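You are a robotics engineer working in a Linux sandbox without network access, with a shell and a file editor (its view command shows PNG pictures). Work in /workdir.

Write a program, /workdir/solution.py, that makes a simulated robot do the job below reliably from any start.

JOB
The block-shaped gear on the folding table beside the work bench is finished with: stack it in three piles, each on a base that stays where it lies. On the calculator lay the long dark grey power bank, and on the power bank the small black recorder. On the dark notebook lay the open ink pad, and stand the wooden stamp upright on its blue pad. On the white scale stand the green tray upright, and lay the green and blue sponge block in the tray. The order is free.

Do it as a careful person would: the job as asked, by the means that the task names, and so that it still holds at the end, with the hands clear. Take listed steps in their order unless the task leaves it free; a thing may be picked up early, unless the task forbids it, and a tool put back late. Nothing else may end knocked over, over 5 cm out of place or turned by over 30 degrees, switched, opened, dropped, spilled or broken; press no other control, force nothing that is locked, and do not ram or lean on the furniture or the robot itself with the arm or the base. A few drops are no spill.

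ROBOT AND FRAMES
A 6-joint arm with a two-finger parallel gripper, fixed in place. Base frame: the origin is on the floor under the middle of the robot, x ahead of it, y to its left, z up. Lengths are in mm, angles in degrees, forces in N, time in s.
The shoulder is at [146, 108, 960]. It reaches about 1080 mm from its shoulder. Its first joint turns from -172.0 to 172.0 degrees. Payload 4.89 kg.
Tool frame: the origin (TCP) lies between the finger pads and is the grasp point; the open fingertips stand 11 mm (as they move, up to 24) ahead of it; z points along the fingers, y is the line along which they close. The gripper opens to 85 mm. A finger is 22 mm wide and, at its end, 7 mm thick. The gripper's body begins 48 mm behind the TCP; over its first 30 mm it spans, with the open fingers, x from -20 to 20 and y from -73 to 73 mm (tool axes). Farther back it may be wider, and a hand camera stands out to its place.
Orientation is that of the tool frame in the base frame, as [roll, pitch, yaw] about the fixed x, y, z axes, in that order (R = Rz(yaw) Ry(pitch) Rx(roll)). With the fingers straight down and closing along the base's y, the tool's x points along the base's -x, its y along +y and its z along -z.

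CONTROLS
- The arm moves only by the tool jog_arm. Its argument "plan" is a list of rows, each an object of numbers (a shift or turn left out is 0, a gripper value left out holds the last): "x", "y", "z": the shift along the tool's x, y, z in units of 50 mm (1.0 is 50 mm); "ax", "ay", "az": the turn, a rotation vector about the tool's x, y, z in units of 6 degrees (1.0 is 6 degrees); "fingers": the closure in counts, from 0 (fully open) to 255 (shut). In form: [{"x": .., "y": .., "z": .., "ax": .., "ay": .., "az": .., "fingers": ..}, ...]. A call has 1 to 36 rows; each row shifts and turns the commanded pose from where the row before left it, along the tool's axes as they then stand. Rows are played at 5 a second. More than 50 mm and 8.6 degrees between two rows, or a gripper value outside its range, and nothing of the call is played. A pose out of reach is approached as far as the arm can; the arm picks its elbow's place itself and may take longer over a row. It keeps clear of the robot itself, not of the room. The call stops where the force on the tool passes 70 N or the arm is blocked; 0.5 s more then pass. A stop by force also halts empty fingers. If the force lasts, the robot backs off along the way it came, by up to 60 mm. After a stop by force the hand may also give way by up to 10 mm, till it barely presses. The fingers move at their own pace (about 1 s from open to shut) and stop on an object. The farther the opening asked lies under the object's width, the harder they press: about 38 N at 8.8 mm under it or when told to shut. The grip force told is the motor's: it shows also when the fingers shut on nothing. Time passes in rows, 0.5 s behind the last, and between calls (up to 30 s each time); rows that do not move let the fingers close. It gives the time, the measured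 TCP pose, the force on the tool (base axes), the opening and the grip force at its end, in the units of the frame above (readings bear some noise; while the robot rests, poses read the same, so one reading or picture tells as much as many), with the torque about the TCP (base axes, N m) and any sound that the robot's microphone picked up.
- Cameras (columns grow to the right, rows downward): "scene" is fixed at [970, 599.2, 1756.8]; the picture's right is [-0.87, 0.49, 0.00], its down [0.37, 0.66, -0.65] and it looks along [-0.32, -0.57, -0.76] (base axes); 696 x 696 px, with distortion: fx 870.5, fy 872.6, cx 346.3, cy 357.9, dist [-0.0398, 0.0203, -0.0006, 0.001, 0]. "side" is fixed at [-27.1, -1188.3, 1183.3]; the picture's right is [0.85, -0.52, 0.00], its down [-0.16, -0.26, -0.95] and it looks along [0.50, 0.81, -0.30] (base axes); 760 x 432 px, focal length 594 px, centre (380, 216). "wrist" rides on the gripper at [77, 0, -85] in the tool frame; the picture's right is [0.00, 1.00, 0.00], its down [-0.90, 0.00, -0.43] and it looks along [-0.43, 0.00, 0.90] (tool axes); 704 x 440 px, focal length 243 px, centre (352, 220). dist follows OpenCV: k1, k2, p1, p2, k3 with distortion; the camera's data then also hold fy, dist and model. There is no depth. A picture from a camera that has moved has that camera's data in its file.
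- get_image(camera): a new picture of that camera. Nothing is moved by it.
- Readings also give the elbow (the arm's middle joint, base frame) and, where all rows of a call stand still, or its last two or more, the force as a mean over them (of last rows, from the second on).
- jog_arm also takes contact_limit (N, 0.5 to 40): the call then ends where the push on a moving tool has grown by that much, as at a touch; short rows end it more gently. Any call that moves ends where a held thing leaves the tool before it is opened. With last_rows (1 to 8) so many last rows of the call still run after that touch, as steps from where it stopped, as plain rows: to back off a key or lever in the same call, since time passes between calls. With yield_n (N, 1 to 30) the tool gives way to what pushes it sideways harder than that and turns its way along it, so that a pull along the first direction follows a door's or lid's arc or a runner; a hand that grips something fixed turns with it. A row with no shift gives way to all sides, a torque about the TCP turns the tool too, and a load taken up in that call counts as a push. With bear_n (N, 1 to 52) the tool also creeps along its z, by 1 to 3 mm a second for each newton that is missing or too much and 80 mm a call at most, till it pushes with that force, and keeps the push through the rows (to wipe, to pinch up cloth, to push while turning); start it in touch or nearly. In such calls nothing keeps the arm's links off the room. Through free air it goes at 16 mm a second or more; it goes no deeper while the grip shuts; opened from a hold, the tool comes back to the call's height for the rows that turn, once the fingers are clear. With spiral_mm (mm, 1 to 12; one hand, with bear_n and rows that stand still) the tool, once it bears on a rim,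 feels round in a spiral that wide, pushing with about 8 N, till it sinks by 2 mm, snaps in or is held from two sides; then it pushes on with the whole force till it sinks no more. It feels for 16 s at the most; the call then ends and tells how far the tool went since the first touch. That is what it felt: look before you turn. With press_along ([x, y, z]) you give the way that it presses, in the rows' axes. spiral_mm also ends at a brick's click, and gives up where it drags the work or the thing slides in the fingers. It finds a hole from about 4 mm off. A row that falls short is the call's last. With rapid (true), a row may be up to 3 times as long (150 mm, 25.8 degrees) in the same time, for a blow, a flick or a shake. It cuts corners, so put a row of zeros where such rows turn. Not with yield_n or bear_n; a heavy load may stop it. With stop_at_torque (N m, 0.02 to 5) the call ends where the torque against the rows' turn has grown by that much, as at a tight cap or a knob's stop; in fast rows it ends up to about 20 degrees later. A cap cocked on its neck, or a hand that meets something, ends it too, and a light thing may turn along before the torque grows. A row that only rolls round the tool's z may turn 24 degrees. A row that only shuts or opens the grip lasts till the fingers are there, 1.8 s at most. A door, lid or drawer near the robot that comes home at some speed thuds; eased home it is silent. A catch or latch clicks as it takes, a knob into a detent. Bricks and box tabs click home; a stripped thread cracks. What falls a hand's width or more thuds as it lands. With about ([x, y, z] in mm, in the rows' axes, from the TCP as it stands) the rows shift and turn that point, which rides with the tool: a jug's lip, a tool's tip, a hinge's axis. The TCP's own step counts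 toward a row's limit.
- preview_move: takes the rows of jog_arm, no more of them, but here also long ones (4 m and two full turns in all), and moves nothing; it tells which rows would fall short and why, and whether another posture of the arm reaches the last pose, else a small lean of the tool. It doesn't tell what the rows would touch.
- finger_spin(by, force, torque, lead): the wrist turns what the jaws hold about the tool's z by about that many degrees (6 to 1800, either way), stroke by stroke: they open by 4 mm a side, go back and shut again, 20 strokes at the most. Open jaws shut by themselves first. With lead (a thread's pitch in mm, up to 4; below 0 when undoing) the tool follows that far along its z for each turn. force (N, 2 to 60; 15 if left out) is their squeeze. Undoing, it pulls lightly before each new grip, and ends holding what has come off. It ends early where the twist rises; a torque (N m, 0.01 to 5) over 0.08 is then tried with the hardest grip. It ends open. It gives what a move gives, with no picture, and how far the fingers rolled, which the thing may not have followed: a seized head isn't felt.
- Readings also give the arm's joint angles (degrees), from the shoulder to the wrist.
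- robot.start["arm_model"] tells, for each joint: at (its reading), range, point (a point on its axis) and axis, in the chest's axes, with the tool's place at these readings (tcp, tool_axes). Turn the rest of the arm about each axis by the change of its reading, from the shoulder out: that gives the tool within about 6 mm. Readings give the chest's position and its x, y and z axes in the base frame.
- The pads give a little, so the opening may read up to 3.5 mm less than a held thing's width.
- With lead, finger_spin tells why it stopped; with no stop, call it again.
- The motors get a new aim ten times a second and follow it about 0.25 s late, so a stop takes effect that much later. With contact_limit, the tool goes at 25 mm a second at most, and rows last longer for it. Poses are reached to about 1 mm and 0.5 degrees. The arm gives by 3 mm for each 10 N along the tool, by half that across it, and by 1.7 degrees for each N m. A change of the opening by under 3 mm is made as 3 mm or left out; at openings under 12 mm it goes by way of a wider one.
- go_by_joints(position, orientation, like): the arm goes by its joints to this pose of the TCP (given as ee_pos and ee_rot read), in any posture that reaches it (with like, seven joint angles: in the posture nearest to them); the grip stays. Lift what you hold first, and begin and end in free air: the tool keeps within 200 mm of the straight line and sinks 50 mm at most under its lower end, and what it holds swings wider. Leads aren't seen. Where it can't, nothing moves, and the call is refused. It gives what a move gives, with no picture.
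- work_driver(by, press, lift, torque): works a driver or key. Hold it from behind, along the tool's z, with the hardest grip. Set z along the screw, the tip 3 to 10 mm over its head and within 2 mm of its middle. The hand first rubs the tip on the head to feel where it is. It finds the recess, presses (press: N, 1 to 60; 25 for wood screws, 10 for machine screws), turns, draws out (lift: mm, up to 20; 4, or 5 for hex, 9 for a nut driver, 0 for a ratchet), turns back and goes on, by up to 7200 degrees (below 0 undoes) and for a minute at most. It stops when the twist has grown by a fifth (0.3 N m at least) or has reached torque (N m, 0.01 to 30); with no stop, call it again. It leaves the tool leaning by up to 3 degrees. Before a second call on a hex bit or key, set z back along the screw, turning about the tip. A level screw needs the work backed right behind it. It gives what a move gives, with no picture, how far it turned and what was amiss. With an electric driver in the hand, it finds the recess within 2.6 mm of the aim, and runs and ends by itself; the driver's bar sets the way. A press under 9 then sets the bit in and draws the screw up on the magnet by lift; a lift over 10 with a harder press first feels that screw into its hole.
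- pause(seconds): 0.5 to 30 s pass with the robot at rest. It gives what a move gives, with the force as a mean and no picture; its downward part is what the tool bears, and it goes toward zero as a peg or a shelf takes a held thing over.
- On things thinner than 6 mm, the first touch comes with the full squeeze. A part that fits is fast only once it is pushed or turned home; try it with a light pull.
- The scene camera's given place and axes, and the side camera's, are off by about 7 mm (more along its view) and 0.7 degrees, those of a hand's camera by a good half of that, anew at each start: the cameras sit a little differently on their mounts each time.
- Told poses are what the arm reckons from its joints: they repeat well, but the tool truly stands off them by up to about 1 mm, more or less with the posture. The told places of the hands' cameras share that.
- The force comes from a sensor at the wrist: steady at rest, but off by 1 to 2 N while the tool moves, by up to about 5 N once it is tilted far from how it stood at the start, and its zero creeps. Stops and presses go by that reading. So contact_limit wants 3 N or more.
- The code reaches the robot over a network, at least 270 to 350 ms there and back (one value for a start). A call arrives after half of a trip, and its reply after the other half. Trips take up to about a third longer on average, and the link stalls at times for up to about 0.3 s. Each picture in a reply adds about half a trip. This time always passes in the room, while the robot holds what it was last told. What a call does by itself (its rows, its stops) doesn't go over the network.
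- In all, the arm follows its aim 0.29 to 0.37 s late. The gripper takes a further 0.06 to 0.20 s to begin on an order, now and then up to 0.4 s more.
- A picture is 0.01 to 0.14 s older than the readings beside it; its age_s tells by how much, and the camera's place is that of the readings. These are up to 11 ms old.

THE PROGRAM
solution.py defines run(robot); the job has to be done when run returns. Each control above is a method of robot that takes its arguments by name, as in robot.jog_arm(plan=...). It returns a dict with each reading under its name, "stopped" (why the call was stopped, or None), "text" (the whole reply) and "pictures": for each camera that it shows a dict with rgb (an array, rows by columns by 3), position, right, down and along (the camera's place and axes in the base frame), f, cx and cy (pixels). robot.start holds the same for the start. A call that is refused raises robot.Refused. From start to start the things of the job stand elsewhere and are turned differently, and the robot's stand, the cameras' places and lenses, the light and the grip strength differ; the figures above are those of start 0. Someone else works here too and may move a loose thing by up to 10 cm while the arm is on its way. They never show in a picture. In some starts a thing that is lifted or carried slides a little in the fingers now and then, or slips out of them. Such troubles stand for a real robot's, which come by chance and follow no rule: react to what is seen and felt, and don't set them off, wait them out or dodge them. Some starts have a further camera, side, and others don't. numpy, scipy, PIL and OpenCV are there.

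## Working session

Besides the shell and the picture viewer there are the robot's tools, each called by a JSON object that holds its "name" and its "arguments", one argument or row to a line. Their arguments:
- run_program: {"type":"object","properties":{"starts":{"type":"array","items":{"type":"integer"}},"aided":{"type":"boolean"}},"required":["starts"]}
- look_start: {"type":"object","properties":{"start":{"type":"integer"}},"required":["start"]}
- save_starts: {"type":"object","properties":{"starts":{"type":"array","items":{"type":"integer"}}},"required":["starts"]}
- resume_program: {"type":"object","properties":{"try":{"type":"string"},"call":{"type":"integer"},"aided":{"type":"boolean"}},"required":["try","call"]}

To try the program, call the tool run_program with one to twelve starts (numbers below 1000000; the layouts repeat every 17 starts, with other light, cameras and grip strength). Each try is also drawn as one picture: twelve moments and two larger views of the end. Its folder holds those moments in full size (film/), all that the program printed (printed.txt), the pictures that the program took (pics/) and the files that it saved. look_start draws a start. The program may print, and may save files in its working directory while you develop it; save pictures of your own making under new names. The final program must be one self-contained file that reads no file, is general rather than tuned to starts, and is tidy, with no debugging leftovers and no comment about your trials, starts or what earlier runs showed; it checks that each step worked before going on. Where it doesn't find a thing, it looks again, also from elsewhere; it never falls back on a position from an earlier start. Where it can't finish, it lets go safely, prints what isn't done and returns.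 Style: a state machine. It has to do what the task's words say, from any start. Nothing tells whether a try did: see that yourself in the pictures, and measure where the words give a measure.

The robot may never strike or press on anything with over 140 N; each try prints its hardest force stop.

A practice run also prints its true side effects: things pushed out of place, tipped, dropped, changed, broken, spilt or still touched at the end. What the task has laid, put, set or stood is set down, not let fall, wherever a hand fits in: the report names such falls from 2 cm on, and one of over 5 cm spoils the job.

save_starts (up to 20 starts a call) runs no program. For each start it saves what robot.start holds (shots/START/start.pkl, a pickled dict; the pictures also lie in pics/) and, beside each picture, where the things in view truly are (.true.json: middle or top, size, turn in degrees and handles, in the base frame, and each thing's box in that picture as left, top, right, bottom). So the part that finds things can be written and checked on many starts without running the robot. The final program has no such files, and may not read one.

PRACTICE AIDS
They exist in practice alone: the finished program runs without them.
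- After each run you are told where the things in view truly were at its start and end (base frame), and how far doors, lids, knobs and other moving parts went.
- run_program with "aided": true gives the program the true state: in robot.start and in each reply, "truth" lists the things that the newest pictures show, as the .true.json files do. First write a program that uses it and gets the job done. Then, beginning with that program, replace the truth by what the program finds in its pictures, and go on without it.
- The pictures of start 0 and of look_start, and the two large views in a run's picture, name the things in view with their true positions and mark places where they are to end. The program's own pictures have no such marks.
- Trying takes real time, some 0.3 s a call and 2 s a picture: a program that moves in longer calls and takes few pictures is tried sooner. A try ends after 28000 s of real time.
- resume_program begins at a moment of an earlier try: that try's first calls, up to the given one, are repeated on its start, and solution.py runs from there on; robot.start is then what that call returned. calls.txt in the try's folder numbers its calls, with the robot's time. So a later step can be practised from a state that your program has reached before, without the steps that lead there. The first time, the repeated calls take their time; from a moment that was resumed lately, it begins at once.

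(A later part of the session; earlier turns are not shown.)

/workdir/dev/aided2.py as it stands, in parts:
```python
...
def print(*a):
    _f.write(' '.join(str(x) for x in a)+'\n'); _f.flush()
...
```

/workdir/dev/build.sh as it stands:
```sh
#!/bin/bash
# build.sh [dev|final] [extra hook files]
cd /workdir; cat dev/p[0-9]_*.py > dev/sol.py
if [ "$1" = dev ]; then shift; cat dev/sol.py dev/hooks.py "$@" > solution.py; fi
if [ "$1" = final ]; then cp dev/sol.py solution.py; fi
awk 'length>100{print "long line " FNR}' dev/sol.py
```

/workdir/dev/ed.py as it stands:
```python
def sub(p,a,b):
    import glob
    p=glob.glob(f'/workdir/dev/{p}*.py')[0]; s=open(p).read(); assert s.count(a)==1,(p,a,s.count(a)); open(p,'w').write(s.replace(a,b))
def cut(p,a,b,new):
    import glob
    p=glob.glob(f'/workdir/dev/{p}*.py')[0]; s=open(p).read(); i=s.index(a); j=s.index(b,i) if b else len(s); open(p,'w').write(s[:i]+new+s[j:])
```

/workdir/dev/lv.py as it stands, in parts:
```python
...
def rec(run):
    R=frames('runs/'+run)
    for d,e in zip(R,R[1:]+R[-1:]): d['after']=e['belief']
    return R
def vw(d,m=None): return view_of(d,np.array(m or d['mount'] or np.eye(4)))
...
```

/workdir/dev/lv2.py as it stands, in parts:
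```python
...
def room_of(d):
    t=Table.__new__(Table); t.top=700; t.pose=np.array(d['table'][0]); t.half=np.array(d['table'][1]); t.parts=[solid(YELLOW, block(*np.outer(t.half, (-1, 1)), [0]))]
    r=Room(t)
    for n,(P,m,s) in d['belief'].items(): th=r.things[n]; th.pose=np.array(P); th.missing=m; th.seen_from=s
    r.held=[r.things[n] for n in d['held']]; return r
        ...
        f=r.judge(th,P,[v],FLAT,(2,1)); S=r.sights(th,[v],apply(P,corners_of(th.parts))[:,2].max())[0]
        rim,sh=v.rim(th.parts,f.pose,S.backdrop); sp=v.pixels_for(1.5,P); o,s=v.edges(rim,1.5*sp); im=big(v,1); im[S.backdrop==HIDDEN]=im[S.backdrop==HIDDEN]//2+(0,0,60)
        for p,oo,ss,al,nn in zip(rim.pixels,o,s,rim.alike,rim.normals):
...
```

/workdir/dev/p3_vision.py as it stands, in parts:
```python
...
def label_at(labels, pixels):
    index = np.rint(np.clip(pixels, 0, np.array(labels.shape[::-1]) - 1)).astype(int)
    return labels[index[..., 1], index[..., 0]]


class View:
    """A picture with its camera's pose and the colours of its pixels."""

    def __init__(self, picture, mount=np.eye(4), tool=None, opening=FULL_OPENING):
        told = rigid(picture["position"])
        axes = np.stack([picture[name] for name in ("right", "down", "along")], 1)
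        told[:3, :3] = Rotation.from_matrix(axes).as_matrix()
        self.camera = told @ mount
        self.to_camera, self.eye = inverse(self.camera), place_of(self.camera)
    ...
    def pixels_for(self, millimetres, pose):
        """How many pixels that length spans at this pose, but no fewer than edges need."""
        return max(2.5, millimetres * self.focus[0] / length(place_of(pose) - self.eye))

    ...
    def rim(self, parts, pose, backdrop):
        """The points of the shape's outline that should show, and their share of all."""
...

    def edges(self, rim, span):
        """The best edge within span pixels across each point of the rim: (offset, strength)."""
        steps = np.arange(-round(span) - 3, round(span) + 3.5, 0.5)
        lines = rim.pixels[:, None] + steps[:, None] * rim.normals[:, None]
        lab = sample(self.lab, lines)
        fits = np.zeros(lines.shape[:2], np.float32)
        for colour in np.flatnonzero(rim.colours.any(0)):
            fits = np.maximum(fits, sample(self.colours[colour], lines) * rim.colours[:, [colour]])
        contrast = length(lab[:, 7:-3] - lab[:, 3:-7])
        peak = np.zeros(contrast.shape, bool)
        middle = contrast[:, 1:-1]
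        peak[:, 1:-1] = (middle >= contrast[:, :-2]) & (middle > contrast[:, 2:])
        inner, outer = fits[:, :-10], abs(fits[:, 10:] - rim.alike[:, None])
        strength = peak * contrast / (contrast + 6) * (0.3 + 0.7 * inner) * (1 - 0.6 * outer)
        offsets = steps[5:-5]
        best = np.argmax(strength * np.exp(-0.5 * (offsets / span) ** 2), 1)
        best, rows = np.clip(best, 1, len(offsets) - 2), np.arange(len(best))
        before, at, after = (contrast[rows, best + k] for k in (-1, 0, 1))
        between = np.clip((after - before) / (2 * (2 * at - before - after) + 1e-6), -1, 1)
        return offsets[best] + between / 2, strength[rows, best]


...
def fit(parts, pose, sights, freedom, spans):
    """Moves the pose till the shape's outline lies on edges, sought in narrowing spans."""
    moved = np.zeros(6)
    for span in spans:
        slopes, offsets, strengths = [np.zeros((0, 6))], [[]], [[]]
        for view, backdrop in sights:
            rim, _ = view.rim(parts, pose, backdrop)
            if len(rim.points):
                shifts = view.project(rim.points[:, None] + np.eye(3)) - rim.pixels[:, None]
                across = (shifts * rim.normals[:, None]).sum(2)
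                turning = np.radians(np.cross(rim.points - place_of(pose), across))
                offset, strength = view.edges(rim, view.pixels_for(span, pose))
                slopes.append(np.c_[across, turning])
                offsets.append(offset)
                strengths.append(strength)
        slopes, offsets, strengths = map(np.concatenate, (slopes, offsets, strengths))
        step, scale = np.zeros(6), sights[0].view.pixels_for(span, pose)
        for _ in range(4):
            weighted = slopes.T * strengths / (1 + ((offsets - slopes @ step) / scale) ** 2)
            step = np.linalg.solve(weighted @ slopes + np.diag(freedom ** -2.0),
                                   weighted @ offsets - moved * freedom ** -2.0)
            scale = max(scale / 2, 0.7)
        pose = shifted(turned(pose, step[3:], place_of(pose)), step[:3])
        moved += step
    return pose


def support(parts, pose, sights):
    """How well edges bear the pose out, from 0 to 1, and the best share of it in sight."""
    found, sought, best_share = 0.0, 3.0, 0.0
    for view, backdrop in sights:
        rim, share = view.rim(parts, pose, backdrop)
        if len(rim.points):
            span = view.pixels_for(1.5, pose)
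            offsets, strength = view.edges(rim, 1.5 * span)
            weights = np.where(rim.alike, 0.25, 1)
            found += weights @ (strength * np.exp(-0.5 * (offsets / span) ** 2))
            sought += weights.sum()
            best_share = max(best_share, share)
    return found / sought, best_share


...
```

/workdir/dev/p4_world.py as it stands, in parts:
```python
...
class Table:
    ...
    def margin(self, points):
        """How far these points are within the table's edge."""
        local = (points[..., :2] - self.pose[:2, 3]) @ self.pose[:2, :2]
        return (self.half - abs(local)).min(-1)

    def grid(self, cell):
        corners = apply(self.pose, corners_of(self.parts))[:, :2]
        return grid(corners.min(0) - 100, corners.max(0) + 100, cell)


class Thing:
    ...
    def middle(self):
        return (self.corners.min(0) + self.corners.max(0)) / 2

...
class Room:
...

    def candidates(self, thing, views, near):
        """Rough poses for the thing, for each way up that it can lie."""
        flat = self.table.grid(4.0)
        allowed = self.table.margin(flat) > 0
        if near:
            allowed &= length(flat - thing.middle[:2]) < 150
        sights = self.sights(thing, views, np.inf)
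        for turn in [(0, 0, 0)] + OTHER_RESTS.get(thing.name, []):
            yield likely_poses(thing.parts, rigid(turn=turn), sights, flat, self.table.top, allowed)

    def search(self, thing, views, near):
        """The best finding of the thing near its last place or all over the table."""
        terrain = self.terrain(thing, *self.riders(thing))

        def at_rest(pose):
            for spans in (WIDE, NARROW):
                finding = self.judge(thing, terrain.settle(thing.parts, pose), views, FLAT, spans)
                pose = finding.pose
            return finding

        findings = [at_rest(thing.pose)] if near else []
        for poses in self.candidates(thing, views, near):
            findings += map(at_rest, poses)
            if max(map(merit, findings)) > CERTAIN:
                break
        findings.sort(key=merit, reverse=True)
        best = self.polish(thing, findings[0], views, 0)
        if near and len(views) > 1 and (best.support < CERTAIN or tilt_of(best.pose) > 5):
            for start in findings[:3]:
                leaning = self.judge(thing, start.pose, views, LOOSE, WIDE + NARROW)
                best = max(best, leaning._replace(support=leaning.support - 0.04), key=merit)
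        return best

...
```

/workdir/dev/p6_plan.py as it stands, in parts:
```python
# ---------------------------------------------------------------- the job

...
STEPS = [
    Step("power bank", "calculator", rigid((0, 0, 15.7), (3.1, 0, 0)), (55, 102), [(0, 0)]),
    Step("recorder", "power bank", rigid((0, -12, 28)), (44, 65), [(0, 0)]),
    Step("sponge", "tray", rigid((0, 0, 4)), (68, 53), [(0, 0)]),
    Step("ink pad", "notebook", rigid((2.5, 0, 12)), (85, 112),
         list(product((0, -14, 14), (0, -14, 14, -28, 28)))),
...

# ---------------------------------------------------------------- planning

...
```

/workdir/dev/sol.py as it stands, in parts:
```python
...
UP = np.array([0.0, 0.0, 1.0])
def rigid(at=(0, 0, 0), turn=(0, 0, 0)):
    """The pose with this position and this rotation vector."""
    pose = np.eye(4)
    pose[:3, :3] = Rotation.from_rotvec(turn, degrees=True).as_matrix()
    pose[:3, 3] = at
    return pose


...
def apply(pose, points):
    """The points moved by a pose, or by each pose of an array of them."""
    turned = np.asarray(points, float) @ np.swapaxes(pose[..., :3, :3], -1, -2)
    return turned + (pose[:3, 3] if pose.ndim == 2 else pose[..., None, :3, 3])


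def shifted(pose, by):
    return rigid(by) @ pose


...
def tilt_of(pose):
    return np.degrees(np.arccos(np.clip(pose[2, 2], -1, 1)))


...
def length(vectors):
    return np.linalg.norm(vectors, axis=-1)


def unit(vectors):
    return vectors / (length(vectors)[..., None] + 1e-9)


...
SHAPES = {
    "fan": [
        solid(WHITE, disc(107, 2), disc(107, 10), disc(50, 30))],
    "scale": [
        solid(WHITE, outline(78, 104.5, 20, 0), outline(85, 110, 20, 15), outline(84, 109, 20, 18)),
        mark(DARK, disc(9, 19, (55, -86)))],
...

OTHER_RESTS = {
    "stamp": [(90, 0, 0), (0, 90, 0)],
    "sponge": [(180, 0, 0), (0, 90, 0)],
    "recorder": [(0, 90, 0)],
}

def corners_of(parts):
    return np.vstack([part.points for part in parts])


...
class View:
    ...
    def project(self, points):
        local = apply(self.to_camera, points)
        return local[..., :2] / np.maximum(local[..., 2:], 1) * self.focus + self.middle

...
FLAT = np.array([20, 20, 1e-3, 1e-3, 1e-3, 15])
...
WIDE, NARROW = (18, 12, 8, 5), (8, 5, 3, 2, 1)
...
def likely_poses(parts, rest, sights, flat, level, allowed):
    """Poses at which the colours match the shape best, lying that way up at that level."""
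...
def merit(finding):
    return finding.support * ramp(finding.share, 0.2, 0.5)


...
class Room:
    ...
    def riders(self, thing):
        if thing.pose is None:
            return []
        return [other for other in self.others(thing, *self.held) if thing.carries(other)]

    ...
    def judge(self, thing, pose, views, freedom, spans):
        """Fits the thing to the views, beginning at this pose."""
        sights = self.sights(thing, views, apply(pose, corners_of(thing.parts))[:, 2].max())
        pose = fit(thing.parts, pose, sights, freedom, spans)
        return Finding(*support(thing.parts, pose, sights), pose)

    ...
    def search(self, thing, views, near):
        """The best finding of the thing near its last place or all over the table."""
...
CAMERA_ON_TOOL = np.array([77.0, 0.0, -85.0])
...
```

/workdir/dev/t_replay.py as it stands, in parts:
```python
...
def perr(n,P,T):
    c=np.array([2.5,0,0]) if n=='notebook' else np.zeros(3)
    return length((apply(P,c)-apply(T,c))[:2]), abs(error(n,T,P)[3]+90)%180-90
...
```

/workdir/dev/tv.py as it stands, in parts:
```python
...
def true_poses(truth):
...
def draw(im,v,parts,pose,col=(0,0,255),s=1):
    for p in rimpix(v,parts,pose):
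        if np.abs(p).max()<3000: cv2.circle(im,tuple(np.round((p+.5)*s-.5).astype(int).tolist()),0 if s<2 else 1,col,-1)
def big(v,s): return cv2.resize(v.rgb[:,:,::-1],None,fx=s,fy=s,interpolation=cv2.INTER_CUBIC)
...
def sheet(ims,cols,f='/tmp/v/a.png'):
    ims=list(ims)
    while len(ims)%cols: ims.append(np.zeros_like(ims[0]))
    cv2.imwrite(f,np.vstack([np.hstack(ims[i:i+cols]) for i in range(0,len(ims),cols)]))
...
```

```bash
cd /workdir; for s in 17 18 26; do echo "=== $s"; awk '/^APPROACH tray/{p=1} p' runs/010_start$s/out.txt | grep -E "^(APPROACH|LOCATE|INSP)|sponge |picture|find" | grep -v "taking\|^REACH\|^GRIP\|^CARRY\|^SET\|^RELE" | sed 's/yaw nan.*from/from/; s/  */ /g; s/ cpu.*//' | awk '/picture/{p=$NF;next}{print "p" p,$0}' | head -22 | cut -c1-140; done
```

```text
=== 17
p APPROACH tray scale
p36  sponge 0.31/0.90 0.39/0.89 at [701.0, -298.0, 704.0] tilt 0 err [-0.0, 1.0, -0.5] from 243
p37 LOCATE tray scale
p37  CHANGE sponge [701.0, -299.0, 720.0] -> [553.0, -158.0, 720.0] None
p38  sponge 0.17/1.00 0.21/1.00 MISSING at [551.0, -91.0, 704.0] tilt 0 err [-1.6, 66.8, -0.5] from inf
p38  find tray True 1 0.80 at [552.0, -160.0, 700.0] tilt 0 err [-1.2, 0.3, 0.5] yaw -0.5 truetilt 0
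p39  find tray True 2 0.80 at [552.0, -160.0, 700.0] tilt 0 err [-1.2, 0.3, 0.5] yaw -0.5 truetilt 0
p39 LOCATE sponge scale
p40  find sponge True 1 0.51 at [531.0, -142.0, 710.0] tilt 10 err [-19.6, 15.9, 4.8] yaw nan truetilt None
p41  * sponge 0.46/1.00 0.54/1.00 at [531.0, -142.0, 710.0] tilt 10 err [-19.8, 15.6, 4.8] from 272
p41  find sponge True 2 0.50 at [531.0, -179.0, 710.0] tilt 10 err [-19.8, -20.6, 4.8] yaw nan truetilt None
p42  * sponge 0.45/1.00 0.47/1.00 at [535.0, -174.0, 710.0] tilt 10 err [-15.4, -15.9, 4.8] from 220
p42  find sponge True 3 0.45 at [530.0, -179.0, 710.0] tilt 10 err [-19.8, -20.7, 5.0] yaw nan truetilt None
p42 APPROACH sponge tray
p42 LOCATE sponge None
p43  find sponge True 1 0.45 at [529.0, -172.0, 714.0] tilt 19 err [-18.6, -13.9, 8.9] yaw nan truetilt None
p44  * sponge 0.39/1.00 0.49/1.00 at [532.0, -174.0, 714.0] tilt 19 err [-15.7, -16.5, 8.9] from 272
p44  find sponge True 2 0.40 at [534.0, -137.0, 720.0] tilt 17 err [-17.4, 17.4, 14.5] yaw nan truetilt None
p45  * sponge 0.34/1.00 0.41/1.00 at [534.0, -132.0, 720.0] tilt 17 err [-17.3, 22.4, 14.5] from 223
p45  find sponge True 3 0.38 at [535.0, -136.0, 718.0] tilt 16 err [-17.2, 17.5, 13.2] yaw nan truetilt None
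p45 APPROACH sponge tray
p46  * sponge 0.38/1.00 0.44/1.00 at [536.0, -136.0, 718.0] tilt 16 err [-16.2, 18.3, 13.2] from 179
=== 18
p APPROACH tray scale
p34  sponge 0.36/0.89 0.38/0.89 at [750.0, -249.0, 704.0] tilt 0 err [-0.3, 0.4, -0.5] from 181
p35 LOCATE tray scale
p35  CHANGE sponge [750.0, -249.0, 720.0] -> [695.0, -226.0, 720.0] None
p36  sponge 0.06/1.00 0.10/1.00 MISSING at [625.0, -194.0, 704.0] tilt 0 err [-70.0, 32.4, -0.5] from inf
p36  find tray True 1 0.82 at [693.0, -227.0, 700.0] tilt 0 err [-1.8, 1.5, 0.5] yaw 0.4 truetilt 0
p37  find tray True 2 0.81 at [694.0, -227.0, 700.0] tilt 0 err [-1.0, 1.5, 0.5] yaw 0.4 truetilt 0
p37 LOCATE sponge scale
p38  find sponge True 1 0.52 at [700.0, -226.0, 704.0] tilt 0 err [4.8, -0.2, -0.5] yaw nan truetilt None
p39  * sponge 0.42/1.00 0.55/1.00 at [698.0, -225.0, 704.0] tilt 0 err [3.2, 1.1, -0.5] from 266
p39  find sponge True 2 0.55 at [672.0, -241.0, 707.0] tilt 5 err [-22.1, -14.8, 2.2] yaw nan truetilt None
p40  * sponge 0.36/1.00 0.39/1.00 at [673.0, -239.0, 707.0] tilt 5 err [-20.4, -12.9, 2.2] from 219
p40  find sponge True 3 0.42 at [699.0, -184.0, 707.0] tilt 5 err [4.0, 40.7, 2.8] yaw nan truetilt None
p40 APPROACH sponge tray
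p40 LOCATE sponge None
p41  find sponge True 1 0.60 at [718.0, -240.0, 710.0] tilt 11 err [20.0, -14.2, 5.4] yaw nan truetilt None
p42  * sponge 0.48/1.00 0.55/1.00 at [717.0, -243.0, 710.0] tilt 11 err [18.8, -16.9, 5.4] from 267
p42  find sponge True 2 0.52 at [717.0, -210.0, 708.0] tilt 5 err [20.8, 15.9, 3.2] yaw nan truetilt None
p43  * sponge 0.46/1.00 0.48/1.00 at [713.0, -210.0, 708.0] tilt 5 err [16.5, 16.0, 3.2] from 215
p43  find sponge True 3 0.46 at [696.0, -188.0, 711.0] tilt 7 err [0.1, 35.7, 6.2] yaw nan truetilt None
p43 APPROACH sponge tray
p43 LOCATE sponge None
=== 26
p APPROACH tray scale
p34  sponge 0.31/0.90 0.39/0.89 at [700.0, -351.0, 704.0] tilt 0 err [1.8, 0.8, -0.5] from 188
p35 LOCATE tray scale
p36  sponge 0.17/1.00 0.30/1.00 MISSING at [701.0, -351.0, 704.0] tilt 0 err [2.5, -2.8, -0.5] from inf
p36  find tray True 1 0.82 at [698.0, -347.0, 700.0] tilt 0 err [-0.2, -1.0, 0.5] yaw 0.1 truetilt 0
p37  find tray True 2 0.81 at [698.0, -347.0, 700.0] tilt 0 err [0.1, -1.1, 0.5] yaw 0.1 truetilt 0
p37 LOCATE sponge scale
p38  find sponge True 1 0.58 at [721.0, -365.0, 709.0] tilt 9 err [20.6, -16.9, 4.7] yaw nan truetilt None
p39  * sponge 0.44/1.00 0.55/1.00 at [721.0, -364.0, 709.0] tilt 9 err [20.5, -15.7, 4.7] from 273
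p39  find sponge True 2 0.51 at [680.0, -327.0, 704.0] tilt 1 err [-18.5, 21.0, -0.4] yaw nan truetilt None
p40  * sponge 0.34/1.00 0.41/1.00 at [683.0, -326.0, 704.0] tilt 1 err [-15.7, 22.4, -0.4] from 226
p40  find sponge True 3 0.48 at [696.0, -317.0, 713.0] tilt 4 err [-2.8, 32.5, 8.2] yaw nan truetilt None
p40 APPROACH sponge tray
p40 LOCATE sponge None
p41  find sponge True 1 0.54 at [714.0, -363.0, 713.0] tilt 11 err [16.1, -12.0, 8.7] yaw nan truetilt None
p42  * sponge 0.54/1.00 0.58/1.00 at [712.0, -370.0, 713.0] tilt 11 err [14.1, -19.0, 8.7] from 272
p42  find sponge True 2 0.51 at [678.0, -363.0, 709.0] tilt 3 err [-19.7, -15.9, 4.6] yaw nan truetilt None
p43  * sponge 0.42/1.00 0.54/0.92 at [681.0, -362.0, 709.0] tilt 3 err [-16.7, -15.1, 4.6] from 224
p43  find sponge True 3 0.46 at [678.0, -361.0, 713.0] tilt 8 err [-19.4, -15.3, 8.3] yaw nan truetilt None
p43 APPROACH sponge tray
p43 LOCATE sponge None
p44  find sponge True 1 0.60 at [759.0, -459.0, 732.0] tilt 90 err [62.1, -126.6, 12.0] yaw nan truetilt None
```

```bash
cd /workdir/dev; cat lv.py | head -40; cat > /tmp/x.py <<'E'
import sys; sys.path.insert(0,'/workdir/dev')
from lv2 import *
os.chdir('/workdir'); ims=[]
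for run,ks in [('010_start17',(18,41,42)),('010_start18',(17,39,42)),('010_start26',(19,39,40))]:
    R=rec(run)
    for k in ks:
        d=R[k-1]; v=vw(d); T=true_poses(d['truth'])['tray'][0]; c=v.project(apply(T,[(0,0,20)]))[0]; im=big(v,1)
        ims.append(cv2.resize(cv2.getRectSubPix(im,(220,160),tuple(map(float,c))),None,fx=2,fy=2,interpolation=cv2.INTER_CUBIC))
sheet(ims,3)
E
python /tmp/x.py
```

```text
"""lv.py RUN pic[:thing] ... -> /tmp/v/a.png: pictures with beliefs (red) and truth (magenta)"""
from tv import *
def rec(run):
    R=frames('runs/'+run)
    for d,e in zip(R,R[1:]+R[-1:]): d['after']=e['belief']
    return R
def vw(d,m=None): return view_of(d,np.array(m or d['mount'] or np.eye(4)))
if __name__=='__main__':
    R=rec(sys.argv[1]); ims=[]
    for a in sys.argv[2:]:
        k,*n=a.split(':'); d=R[int(k)-1]; v=vw(d,R[-1]['mount']); TP=true_poses(d['truth'])
        if n:
            n=[x for x in SHAPES if x.startswith(n[0])][0]; P=([np.array(d['after'][n][0])] if n in d['after'] else [])+([TP[n][0]] if n in TP else [])
            im=crop(v,SHAPES[n],P,440); im=np.pad(im,((0,0),(0,264 if any(':' not in x for x in sys.argv[2:]) else 0),(0,0)))
        else:
            im=big(v,1)
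            for n,(P,m,_) in d['after'].items(): draw(im,v,SHAPES[n],np.array(P),(255,255,0) if m else (0,0,255))
        cv2.putText(im,a,(5,18),0,.6,(255,255,255),2); ims.append(im)
    sheet(ims,min(len(ims),2 if ims[0].shape[1]>500 else 3))
```

View /tmp/v/a.png

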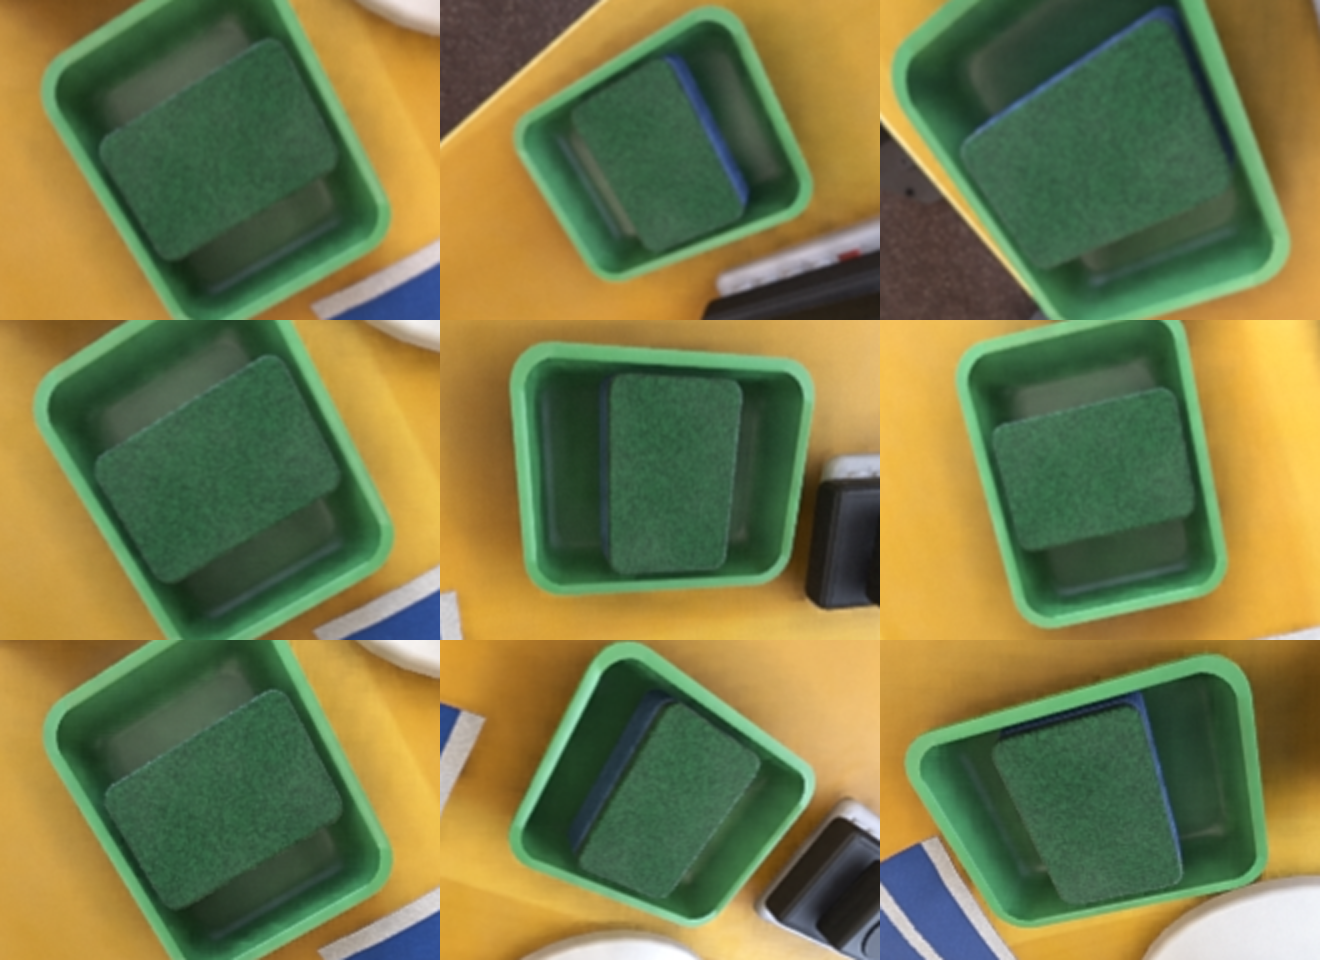

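```bash
cd /workdir/dev; cat > t_search.py <<'E'
"""t_search.py N thing... : near searches from a displaced prior on logged pictures"""
from t_replay import *
import random
from multiprocessing import Pool
os.chdir('/workdir')
def cases(n):
    out=[]
    for run in sorted(os.listdir('runs')):
        if run<'006' or not os.path.exists(f'runs/{run}/log.jsonl'): continue
        L=[json.loads(l) for l in open(f'runs/{run}/log.jsonl')]
        for k,(d,e) in enumerate(zip(L,L[1:])):
            if d['mount'] is None or n in d['held'] or n not in e['belief'] or not d['truth']: continue
            TP=true_poses(d['truth']); T=TP.get(n); P=np.array(e['belief'][n][0])
            if T is None or perr(n,P,T[0])[0]>5 or abs(P[2,3]-T[0][2,3])>6: continue
            if any(m in TP and m not in d['held'] and m in e['belief'] and perr(m,np.array(e['belief'][m][0]),TP[m][0])[0]>10 for m in SHAPES): continue
            tool=rigid(d['pos'],Rotation.from_euler('xyz',d['rot'],degrees=True).as_rotvec(degrees=True)); s=apply(tool,[CAMERA_ON_TOOL])[0]-P[:3,3]
            if 200<length(s)<310 and unit(s)[2]>0.8 and not d['held']: out.append((run,k,n,P[2,3]>702))
    random.Random(1).shuffle(out); return out
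def one(c):
    run,k,n,up=c; R=rec(run); d=R[k]; r=room_of({**d,'belief':d['after']}); th=r.things[n]; P=th.pose.copy(); v=vw(d)
    t=r.judge(th,P,[v],FLAT,NARROW)
    if t.share<0.7: return None
    rng=np.random.default_rng(k); a=rng.uniform(0,7); riders=r.riders(th)
    if riders: return None
    th.pose=shifted(P,(50*np.cos(a),50*np.sin(a),0)); f=r.search(th,[v],True); e,y=perr(n,f.pose,P)
    return (run,k+1,n,up,merit(t),merit(f),e,abs(y))
if __name__=='__main__':
    N=int(sys.argv[1])
    with Pool(2) as p:
        for n in sys.argv[2:]:
            n=[x for x in SHAPES if x.startswith(n)][0]; C=cases(n)
            for up in (False,True):
                res=[x for x in p.map(one,[c for c in C if c[3]==up][:N]) if x]
                if not res: continue
                bad=[x for x in res if x[6]>8 or x[7]>10]
                print(f'{n:11} up={up} n={len(res)} bad={len(bad)} true merit',np.percentile([x[4] for x in res],[0,10,50]).round(2),' '.join(f'{x[0][:3]}_{x[0][9:]}:{x[1]}({x[4]:.2f}<{x[5]:.2f} e{x[6]:.0f})' for x in bad[:4]),flush=True)
E
time python t_search.py 30 sponge power rec ink stamp tray calc note scale
```

```text
sponge      up=False n=29 bad=0 true merit [0.65 0.66 0.75] 
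sponge      up=True n=30 bad=30 true merit [0.36 0.45 0.54] 010_29:47(0.60<0.65 e36) 008_14:43(0.46<0.62 e25) 008_4:39(0.62<0.67 e26) 008_5:41(0.54<0.65 e27)
power bank  up=False n=22 bad=0 true merit [0.63 0.66 0.75] 
power bank  up=True n=10 bad=0 true merit [0.48 0.5  0.57] 
recorder    up=False n=18 bad=0 true merit [0.67 0.7  0.74] 
recorder    up=True n=25 bad=6 true merit [0.61 0.62 0.69] 010_23:36(0.72<0.27 e132) 007_2:59(0.61<0.29 e111) 010_22:15(0.70<0.34 e58) 009_28:42(0.66<0.33 e134)
ink pad     up=False n=22 bad=0 true merit [0.67 0.72 0.78] 
ink pad     up=True n=18 bad=0 true merit [0.65 0.67 0.74] 
stamp       up=False n=27 bad=0 true merit [0.46 0.51 0.56] 
stamp       up=True n=30 bad=1 true merit [0.41 0.65 0.76] 006_0:33(0.41<0.80 e0)
tray        up=False n=8 bad=0 true merit [0.79 0.79 0.8 ] 
tray        up=True n=2 bad=1 true merit [0.76 0.76 0.76] 008_11:72(0.76<0.38 e22)
calculator  up=False n=6 bad=0 true merit [0.69 0.7  0.74] 
notebook    up=False n=12 bad=0 true merit [0.48 0.49 0.59] 
scale       up=False n=2 bad=0 true merit [0.83 0.83 0.83] 
real	1m42.627s
user	3m9.849s
sys	0m3.727s
```

```bash
cd /workdir/dev; (cd ..; python dev/t_replay.py $(ls runs | grep -E "^(007|008|010_start1)") 2>&1 | tail -11 > /tmp/replay_old.txt); cp p3_vision.py /tmp/p3_old.py; python - <<'E'
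from ed import *
sub('p3','''    def edges(self, rim, span):
        """The best edge within span pixels across each point of the rim: (offset, strength)."""''','''    def edges(self, rim, span, backdrop):
        """The best edge within span pixels across each point of the rim: (offset, strength)."""''')
sub('p3','''        offsets = steps[5:-5]
''','''        strength *= 1 - 0.7 * explained(backdrop, lines[:, 5:-5], rim.normals[:, None])
        offsets = steps[5:-5]
''')
sub('p3','''class View:''','''def explained(backdrop, pixels, normals):
    """Which of these pixels lie on an edge that the backdrop has by itself."""
    before, at, after = (label_at(backdrop, pixels + by * normals) for by in (-2.5, 0, 2.5))
    return (before != at) | (at != after)


class View:''')
sub('p3','view.edges(rim, view.pixels_for(span, pose))','view.edges(rim, view.pixels_for(span, pose), backdrop)')
sub('p3','view.edges(rim, 1.5 * span)','view.edges(rim, 1.5 * span, backdrop)')
sub('p3','''            weights = np.where(rim.alike, 0.25, 1)
''','''            faint = rim.alike | explained(backdrop, rim.pixels, rim.normals)
            weights = np.where(faint, 0.25, 1)
''')
E
sed -i 's/v.edges(rim,1.5\*sp)/v.edges(rim,1.5*sp,S.backdrop)/' lv2.py; cd ..; bash dev/build.sh; cd dev; time python t_search.py 30 sponge power rec ink stamp tray calc note scale;  cd ..; python dev/t_replay.py $(ls runs | grep -E "^(007|008|010_start1)") 2>&1 | tail -11 > /tmp/replay_new.txt; cat /tmp/replay_old.txt; echo; cat /tmp/replay_new.txt
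```

```text
sponge      up=False n=29 bad=0 true merit [0.65 0.66 0.75] 
sponge      up=True n=30 bad=29 true merit [0.44 0.45 0.54] 010_29:47(0.60<0.43 e23) 008_14:43(0.46<0.41 e113) 008_4:39(0.62<0.35 e25) 008_5:41(0.54<0.42 e21)
power bank  up=False n=22 bad=0 true merit [0.63 0.66 0.75] 
power bank  up=True n=10 bad=0 true merit [0.47 0.49 0.57] 
recorder    up=False n=18 bad=0 true merit [0.66 0.7  0.74] 
recorder    up=True n=25 bad=7 true merit [0.57 0.63 0.66] 010_23:36(0.72<0.25 e149) 007_2:59(0.64<0.25 e117) 008_4:40(0.68<0.30 e61) 010_22:15(0.70<0.34 e58)
ink pad     up=False n=22 bad=0 true merit [0.67 0.72 0.78] 
ink pad     up=True n=18 bad=0 true merit [0.65 0.67 0.74] 
stamp       up=False n=27 bad=0 true merit [0.48 0.51 0.56] 
stamp       up=True n=30 bad=1 true merit [0.39 0.65 0.76] 006_0:33(0.39<0.78 e0)
tray        up=False n=8 bad=0 true merit [0.79 0.79 0.8 ] 
tray        up=True n=2 bad=1 true merit [0.7  0.71 0.73] 008_11:72(0.75<0.38 e22)
calculator  up=False n=6 bad=0 true merit [0.69 0.7  0.74] 
notebook    up=False n=12 bad=0 true merit [0.48 0.49 0.59] 
scale       up=False n=2 bad=0 true merit [0.78 0.78 0.79] 
010_start18 17 sponge 5.7 1.1 0.50/1.00 False
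010_start19 36 tray 6.5 1.5 0.43/0.76 False
calculator  14 err 1.0 2.2 yaw 0.5 support [0.63 0.67 0.71]
power bank  65 err 1.2 3.5 yaw 0.8 support [0.5  0.54 0.68]
recorder    43 err 0.9 2.9 yaw 2.9 support [0.62 0.7  0.76]
sponge      136 err 5.3 120.5 yaw 82.8 support [0.34 0.44 0.56]
notebook    14 err 1.2 2.4 yaw 0.7 support [0.48 0.52 0.61]
ink pad     64 err 1.0 2.7 yaw 1.1 support [0.51 0.63 0.72]
stamp       53 err 1.1 2.4 yaw 3.9 support [0.47 0.49 0.57]
scale       4 err 1.0 1.9 yaw 0.2 support [0.77 0.77 0.79]
tray        79 err 1.1 6.5 yaw 1.6 support [0.39 0.58 0.76]

007_start2 50 sponge 4.7 0.6 0.40/1.00 False
010_start19 36 tray 6.7 1.6 0.43/0.76 False
calculator  14 err 1.0 2.2 yaw 0.5 support [0.58 0.67 0.71]
power bank  65 err 1.2 3.5 yaw 0.8 support [0.47 0.51 0.67]
recorder    43 err 0.9 3.3 yaw 2.8 support [0.54 0.63 0.75]
sponge      136 err 3.5 145.5 yaw 82.0 support [0.38 0.41 0.55]
notebook    14 err 1.2 2.4 yaw 0.7 support [0.48 0.52 0.61]
ink pad     64 err 1.0 2.4 yaw 1.0 support [0.51 0.61 0.72]
stamp       53 err 1.1 2.4 yaw 2.8 support [0.47 0.49 0.57]
scale       4 err 1.0 1.9 yaw 0.2 support [0.77 0.77 0.77]
tray        79 err 1.1 6.7 yaw 1.7 support [0.38 0.57 0.75]
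real	1m55.362s
user	3m33.712s
sys	0m3.381s
```

```bash
cd /workdir/dev; python - <<'E'
from ed import *
s=open('p6_plan.py').read()
a=s.index('# ---------------------------------------------------------------- the job'); b=s.index('# ---------------------------------------------------------------- planning')
job=s[a:b]; open('p6_plan.py','w').write(s[b:])
w=open('p4_world.py').read(); open('p4_world.py','w').write(job+w)
cut('p4','    def candidates(self','    def search(self','''    def candidates(self, thing, views, near):
        """Groups of rough poses for the thing: upright, on its base, and other ways up."""
        flat, sights = self.table.grid(4.0), self.sights(thing, views, np.inf)
        allowed = self.table.margin(flat) > 0
        if near:
            allowed &= length(flat - thing.middle[:2]) < 150
        yield likely_poses(thing.parts, rigid(), sights, flat, self.table.top, allowed)
        for step in STEPS:
            base = self.things[step.base]
            if step.thing == thing.name and not base.missing:
                yield [base.pose @ step.seat @ rigid(turn=yaw * UP) for yaw in range(0, 360, 30)]
        for turn in OTHER_RESTS.get(thing.name, []):
            yield likely_poses(thing.parts, rigid(turn=turn), sights, flat, self.table.top, allowed)

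''')
E
cd ..; bash dev/build.sh; cd dev; time python t_search.py 30 sponge power rec ink stamp tray;  cd ..; python dev/t_replay.py $(ls runs | grep -E "^(007|008|010_start1)") 2>&1 | tail -24
```

```text
sponge      up=False n=29 bad=0 true merit [0.65 0.66 0.75] 
sponge      up=True n=30 bad=3 true merit [0.44 0.45 0.54] 007_2:53(0.45<0.54 e192) 008_8:17(0.53<0.60 e154) 010_17:18(0.44<0.48 e153)
power bank  up=False n=22 bad=0 true merit [0.63 0.66 0.75] 
power bank  up=True n=10 bad=0 true merit [0.47 0.49 0.57] 
recorder    up=False n=18 bad=0 true merit [0.66 0.7  0.74] 
recorder    up=True n=25 bad=0 true merit [0.57 0.63 0.66] 
ink pad     up=False n=22 bad=0 true merit [0.67 0.72 0.78] 
ink pad     up=True n=18 bad=0 true merit [0.65 0.67 0.74] 
stamp       up=False n=27 bad=0 true merit [0.48 0.51 0.56] 
stamp       up=True n=30 bad=1 true merit [0.39 0.65 0.76] 006_0:33(0.39<0.78 e0)
tray        up=False n=8 bad=0 true merit [0.79 0.79 0.8 ] 
tray        up=True n=2 bad=0 true merit [0.7  0.71 0.73] 
007_start10 35 sponge 120.1 -82.0 0.58/0.67 False
007_start10 39 sponge 4.3 0.4 0.42/1.00 False
007_start10 51 sponge 4.3 0.0 0.39/1.00 False
007_start15 21 sponge 145.5 0.0 0.60/0.76 False
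007_start15 26 sponge 5.9 0.0 0.39/1.00 False
007_start15 34 sponge 7.1 -0.3 0.39/1.00 False
007_start15 38 sponge 7.8 -0.1 0.38/1.00 False
007_start15 46 sponge 6.4 -0.7 0.40/1.00 False
007_start15 50 sponge 7.0 -0.3 0.40/1.00 False
007_start15 54 sponge 9.6 -0.5 0.38/1.00 False
007_start2 50 sponge 4.7 0.6 0.40/1.00 False
010_start19 36 tray 6.7 1.6 0.43/0.76 False
calculator  14 err 1.0 2.2 yaw 0.5 support [0.58 0.67 0.71]
power bank  65 err 1.2 3.5 yaw 0.8 support [0.47 0.51 0.67]
recorder    43 err 0.9 3.3 yaw 2.8 support [0.54 0.63 0.75]
sponge      136 err 3.5 145.5 yaw 82.0 support [0.38 0.41 0.55]
notebook    14 err 1.2 2.4 yaw 0.7 support [0.48 0.52 0.61]
ink pad     64 err 1.0 2.4 yaw 1.0 support [0.51 0.61 0.72]
stamp       53 err 1.1 2.4 yaw 2.8 support [0.47 0.49 0.57]
scale       4 err 1.0 1.9 yaw 0.2 support [0.77 0.77 0.77]
tray        79 err 1.1 6.7 yaw 1.7 support [0.38 0.57 0.75]
real	1m41.653s
user	3m11.084s
sys	0m2.934s
```

```bash
cd /workdir/dev; cat > /tmp/x.py <<'E'
import sys; sys.path.insert(0,'/workdir/dev')
from t_replay import *
os.chdir('/workdir'); ims=[]
for run,k in [('007_start2',53),('008_start8',17),('010_start17',18),('007_start15',21)]:
    R=rec(run); d=R[k-1]; r=room_of({**d,'belief':d['after']}); th=r.things['sponge']; v=vw(d)
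    rng=np.random.default_rng(k-1); a=rng.uniform(0,7)
    if k!=21: th.pose=shifted(th.pose,(50*np.cos(a),50*np.sin(a),0))
    f=r.search(th,[v],True); im=big(v,1); draw(im,v,th.parts,f.pose,(0,0,255)); ims.append(im); print(f.support,f.share,tilt_of(f.pose))
sheet(ims,2)
E
python /tmp/x.py
```

```text
0.5417262060246754 0.6710526315789473 89.999997846593
0.602091411306635 0.7752808988764045 179.99999852122068
0.48454117904061 0.8297872340425532 179.99999852122068
0.4552592507045242 0.7654320987654321 89.99999916376285
```

View /tmp/v/a.png

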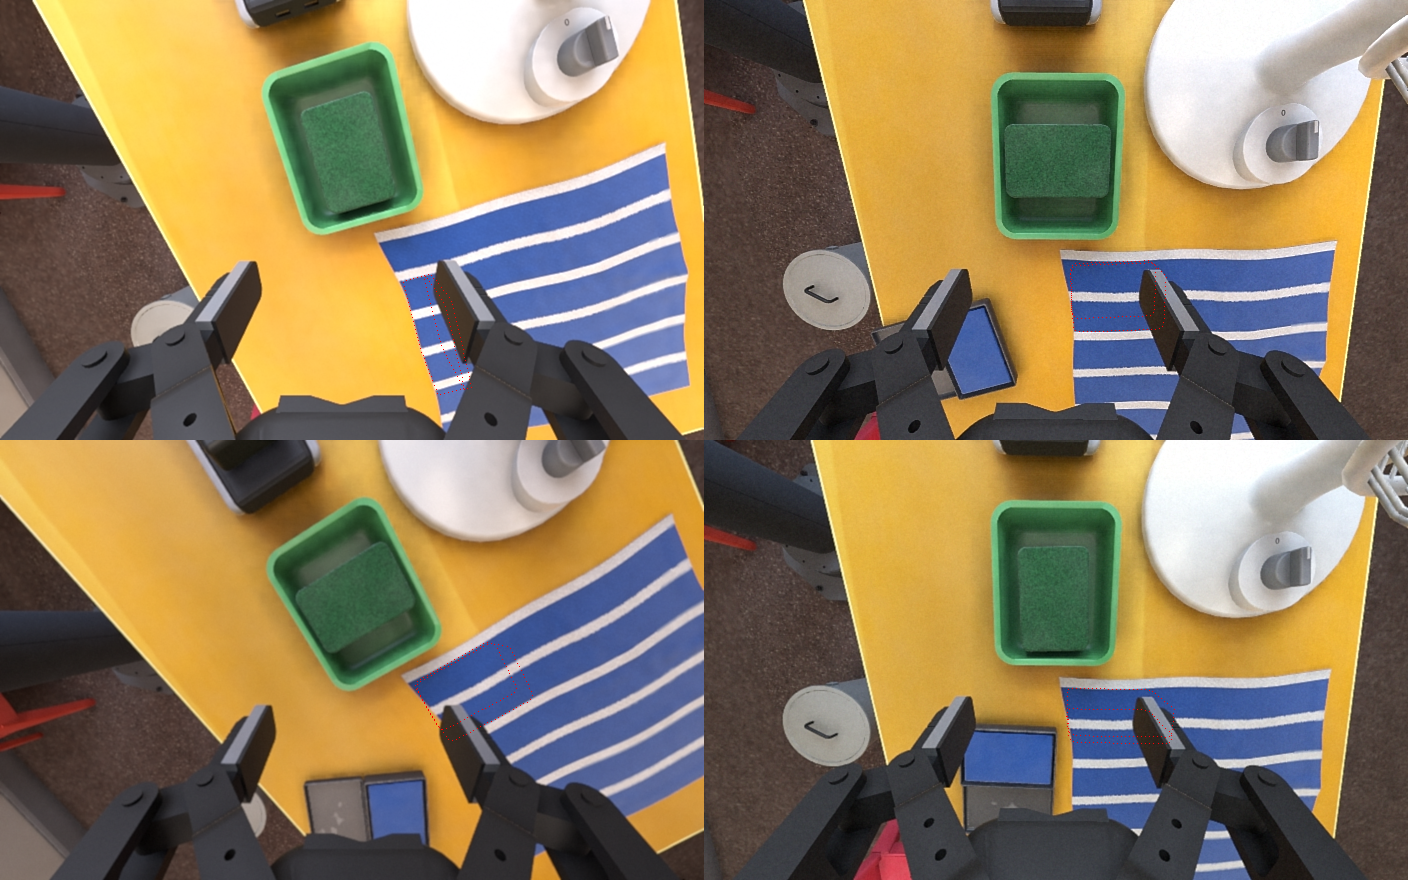

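```bash
cd /workdir/dev; python - <<'E'
from ed import *
cut('p2','OTHER_RESTS = {','def corners_of','''OTHER_RESTS = {"stamp": [(90, 0, 0), (0, 90, 0)], "recorder": [(0, 90, 0)]}


''')
E
cd ..; bash dev/build.sh; cd dev; time python t_search.py 60 sponge;  cd ..; python dev/t_replay.py $(ls runs | grep -E "^(007|008|010_start1)") 2>&1 | tail -21; awk '/^SURVEY/{c++} c<=2' runs/010_start25/out.txt | grep -v "^ *#.*jog" | cut -c1-140 | head -30
```

```text
sponge      up=False n=50 bad=0 true merit [0.65 0.66 0.75] 
sponge      up=True n=59 bad=1 true merit [0.44 0.46 0.54] 010_18:36(0.47<0.41 e12)
007_start10 39 sponge 4.3 0.4 0.42/1.00 False
007_start10 51 sponge 4.3 0.0 0.39/1.00 False
007_start15 26 sponge 5.9 0.0 0.39/1.00 False
007_start15 34 sponge 7.1 -0.3 0.39/1.00 False
007_start15 38 sponge 7.8 -0.1 0.38/1.00 False
007_start15 46 sponge 6.4 -0.7 0.40/1.00 False
007_start15 50 sponge 7.0 -0.3 0.40/1.00 False
007_start15 54 sponge 9.6 -0.5 0.38/1.00 False
007_start2 50 sponge 4.7 0.6 0.40/1.00 False
010_start19 36 tray 6.7 1.6 0.43/0.76 False
calculator  14 err 1.0 2.2 yaw 0.5 support [0.58 0.67 0.71]
power bank  65 err 1.2 3.5 yaw 0.8 support [0.47 0.51 0.67]
recorder    43 err 0.9 3.3 yaw 2.8 support [0.54 0.63 0.75]
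sponge      136 err 1.5 9.6 yaw 1.4 support [0.38 0.41 0.55]
notebook    14 err 1.2 2.4 yaw 0.7 support [0.48 0.52 0.61]
ink pad     64 err 1.0 2.4 yaw 1.0 support [0.51 0.61 0.72]
stamp       53 err 1.1 2.4 yaw 2.8 support [0.47 0.49 0.57]
scale       4 err 1.0 1.9 yaw 0.2 support [0.77 0.77 0.77]
tray        79 err 1.1 6.7 yaw 1.7 support [0.38 0.57 0.75]
       find fan False 2 0.57  at [928.0, -297.0, 698.0] tilt 0
SURVEY None None cpu 1
    #2 picture 1
    #4 picture 2
    #6 picture 3
       find fan False 3 0.64  at [946.0, -271.0, 698.0] tilt 0
       find scale False 3 0.53  at [752.0, 69.0, 700.0] tilt 0 err [2.1, -0.9, 0.0]
       find calculator False 3 0.72  at [743.0, -151.0, 700.0] tilt 0 err [3.2, -1.0, -0.2] yaw 0.0 truetilt 0
       find tray False 3 0.78  at [751.0, -352.0, 700.0] tilt 0 err [1.0, -1.7, 0.5] yaw -0.4 truetilt 0
       find ink pad False 3 0.74  at [622.0, -575.0, 700.0] tilt 0 err [0.9, -1.4, 0.5] yaw -0.3 truetilt 0
       find notebook False 3 0.69  at [944.0, 103.0, 700.0] tilt 0 err [2.0, -1.5, -0.0] yaw -0.1 truetilt 0
       find power bank False 3 0.73  at [592.0, -61.0, 700.0] tilt 0 err [1.8, -0.6, -0.0] yaw -0.0 truetilt 0
       find recorder False 3 0.73  at [640.0, -272.0, 700.0] tilt 0 err [1.7, -1.0, -0.0] yaw -0.3 truetilt 0
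       find sponge False 3 0.76  at [605.0, -401.0, 700.0] tilt 0 err [0.9, -1.1, -0.5] yaw nan truetilt None
       find stamp False 3 0.30 MISSING nopose
LOCATE stamp None cpu 7
SURVEY stamp None cpu 7
    #8 picture 4
    #10 picture 5
    #12 picture 6
       find stamp False 3 0.42  at [557.0, 143.0, 700.0] tilt 0 err [1.8, -1.2, -0.0] yaw 0.3 truetilt 0
LOCATE calculator None cpu 8
    #14 picture 7
       * calculator 0.78/1.00   at [741.0, -150.0, 700.0] tilt 0 err [0.6, 0.5, -0.2] yaw -0.1 truetilt 0 from 229
         power bank 0.73/0.78 0.78/0.78  at [591.0, -59.0, 700.0] tilt 0 err [1.1, 0.7, -0.0] yaw -0.1 truetilt 0 from 302
APPROACH power bank calculator cpu 8
       taking power bank ([-0.0, -0.0, 19.8], [591.1, -59.3, 719.8, -90.1, -0.0, -0.0], 85)
    #17 picture 8
       * power bank 0.78/1.00   at [591.0, -61.0, 700.0] tilt 0 err [0.8, -0.5, -0.0] yaw -0.1 truetilt 0 from 136
       taking power bank ([-0.0, -0.0, 19.8], [590.8, -60.5, 719.8, -90.1, 0.0, -0.0], 85)
real	0m36.805s
user	1m9.166s
sys	0m1.409s
```

```bash
cd /workdir; for n in stamp scale notebook fan; do echo -n "$n: "; grep -h "find $n False [3-9]" runs/0{07,08,09,10}_*/out.txt | awk '{printf "%s/%s ", $4,$5}'; echo; done; python dev/lv.py 010_start25 1 2 3 6; grep -A1 -B0 "picture [1-6]$" runs/010_start25/out.txt | head -0; grep "#[135] jog" runs/010_start25/out.txt | cut -c1-80; python - <<'E'
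import json
for l in list(open('/workdir/runs/010_start25/log.jsonl'))[:5]:
    d=json.loads(l); print([round(x[3]) for x in d['table'][0]][:2],[round(x) for x in d['table'][1]])
E
```

```text
stamp: 4/0.47 4/0.50 3/0.53 4/0.52 3/0.40 3/0.58 4/0.48 4/0.46 4/0.55 3/0.52 4/0.48 4/0.43 3/0.54 4/0.42 3/0.49 4/0.47 3/0.52 4/0.53 3/0.54 4/0.52 4/0.56 4/0.43 4/0.50 3/0.46 4/0.55 3/0.30 3/0.42 4/0.50 4/0.41 3/0.52 
scale: 4/0.56 4/0.50 3/0.57 4/0.55 3/0.52 3/0.60 4/0.57 4/0.50 4/0.61 3/0.62 4/0.58 4/0.51 3/0.58 4/0.53 3/0.62 4/0.53 3/0.62 4/0.57 3/0.61 4/0.54 4/0.59 4/0.53 4/0.55 3/0.55 4/0.58 3/0.53 4/0.58 4/0.52 3/0.52 
notebook: 4/0.68 4/0.60 3/0.58 4/0.46 3/0.59 3/0.55 4/0.71 4/0.65 4/0.61 3/0.62 4/0.64 4/0.52 3/0.64 4/0.57 3/0.67 4/0.56 3/0.62 4/0.55 3/0.68 4/0.56 4/0.55 4/0.62 4/0.70 3/0.60 4/0.58 3/0.69 4/0.57 4/0.72 3/0.49 
fan: 4/0.65 4/0.66 3/0.69 4/0.66 3/0.70 3/0.69 4/0.59 4/0.66 4/0.64 3/0.67 4/0.67 4/0.67 3/0.68 4/0.64 3/0.67 4/0.63 3/0.66 4/0.67 3/0.68 4/0.68 4/0.61 4/0.67 4/0.66 3/0.73 4/0.65 3/0.64 4/0.63 4/0.69 3/0.74 
    #1 jog 17   [639.4, -454.5, 999.5] [-179.9, -0.2, -174.4] F [0.2, 0.0, -0.2]
    #3 jog 6   [637.8, -208.8, 1001.2] [179.9, 0.0, -174.5] F [0.1, -0.7, 0.3] w
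    #5 jog 6   [616.1, 16.1, 999.7] [179.7, 0.1, -174.5] F [0.4, -0.2, 0.1] w 85
[784, -321] [278, 539]
[807, -310] [280, 529]
[808, -312] [280, 527]
[811, -332] [281, 510]
[811, -332] [281, 510]
```

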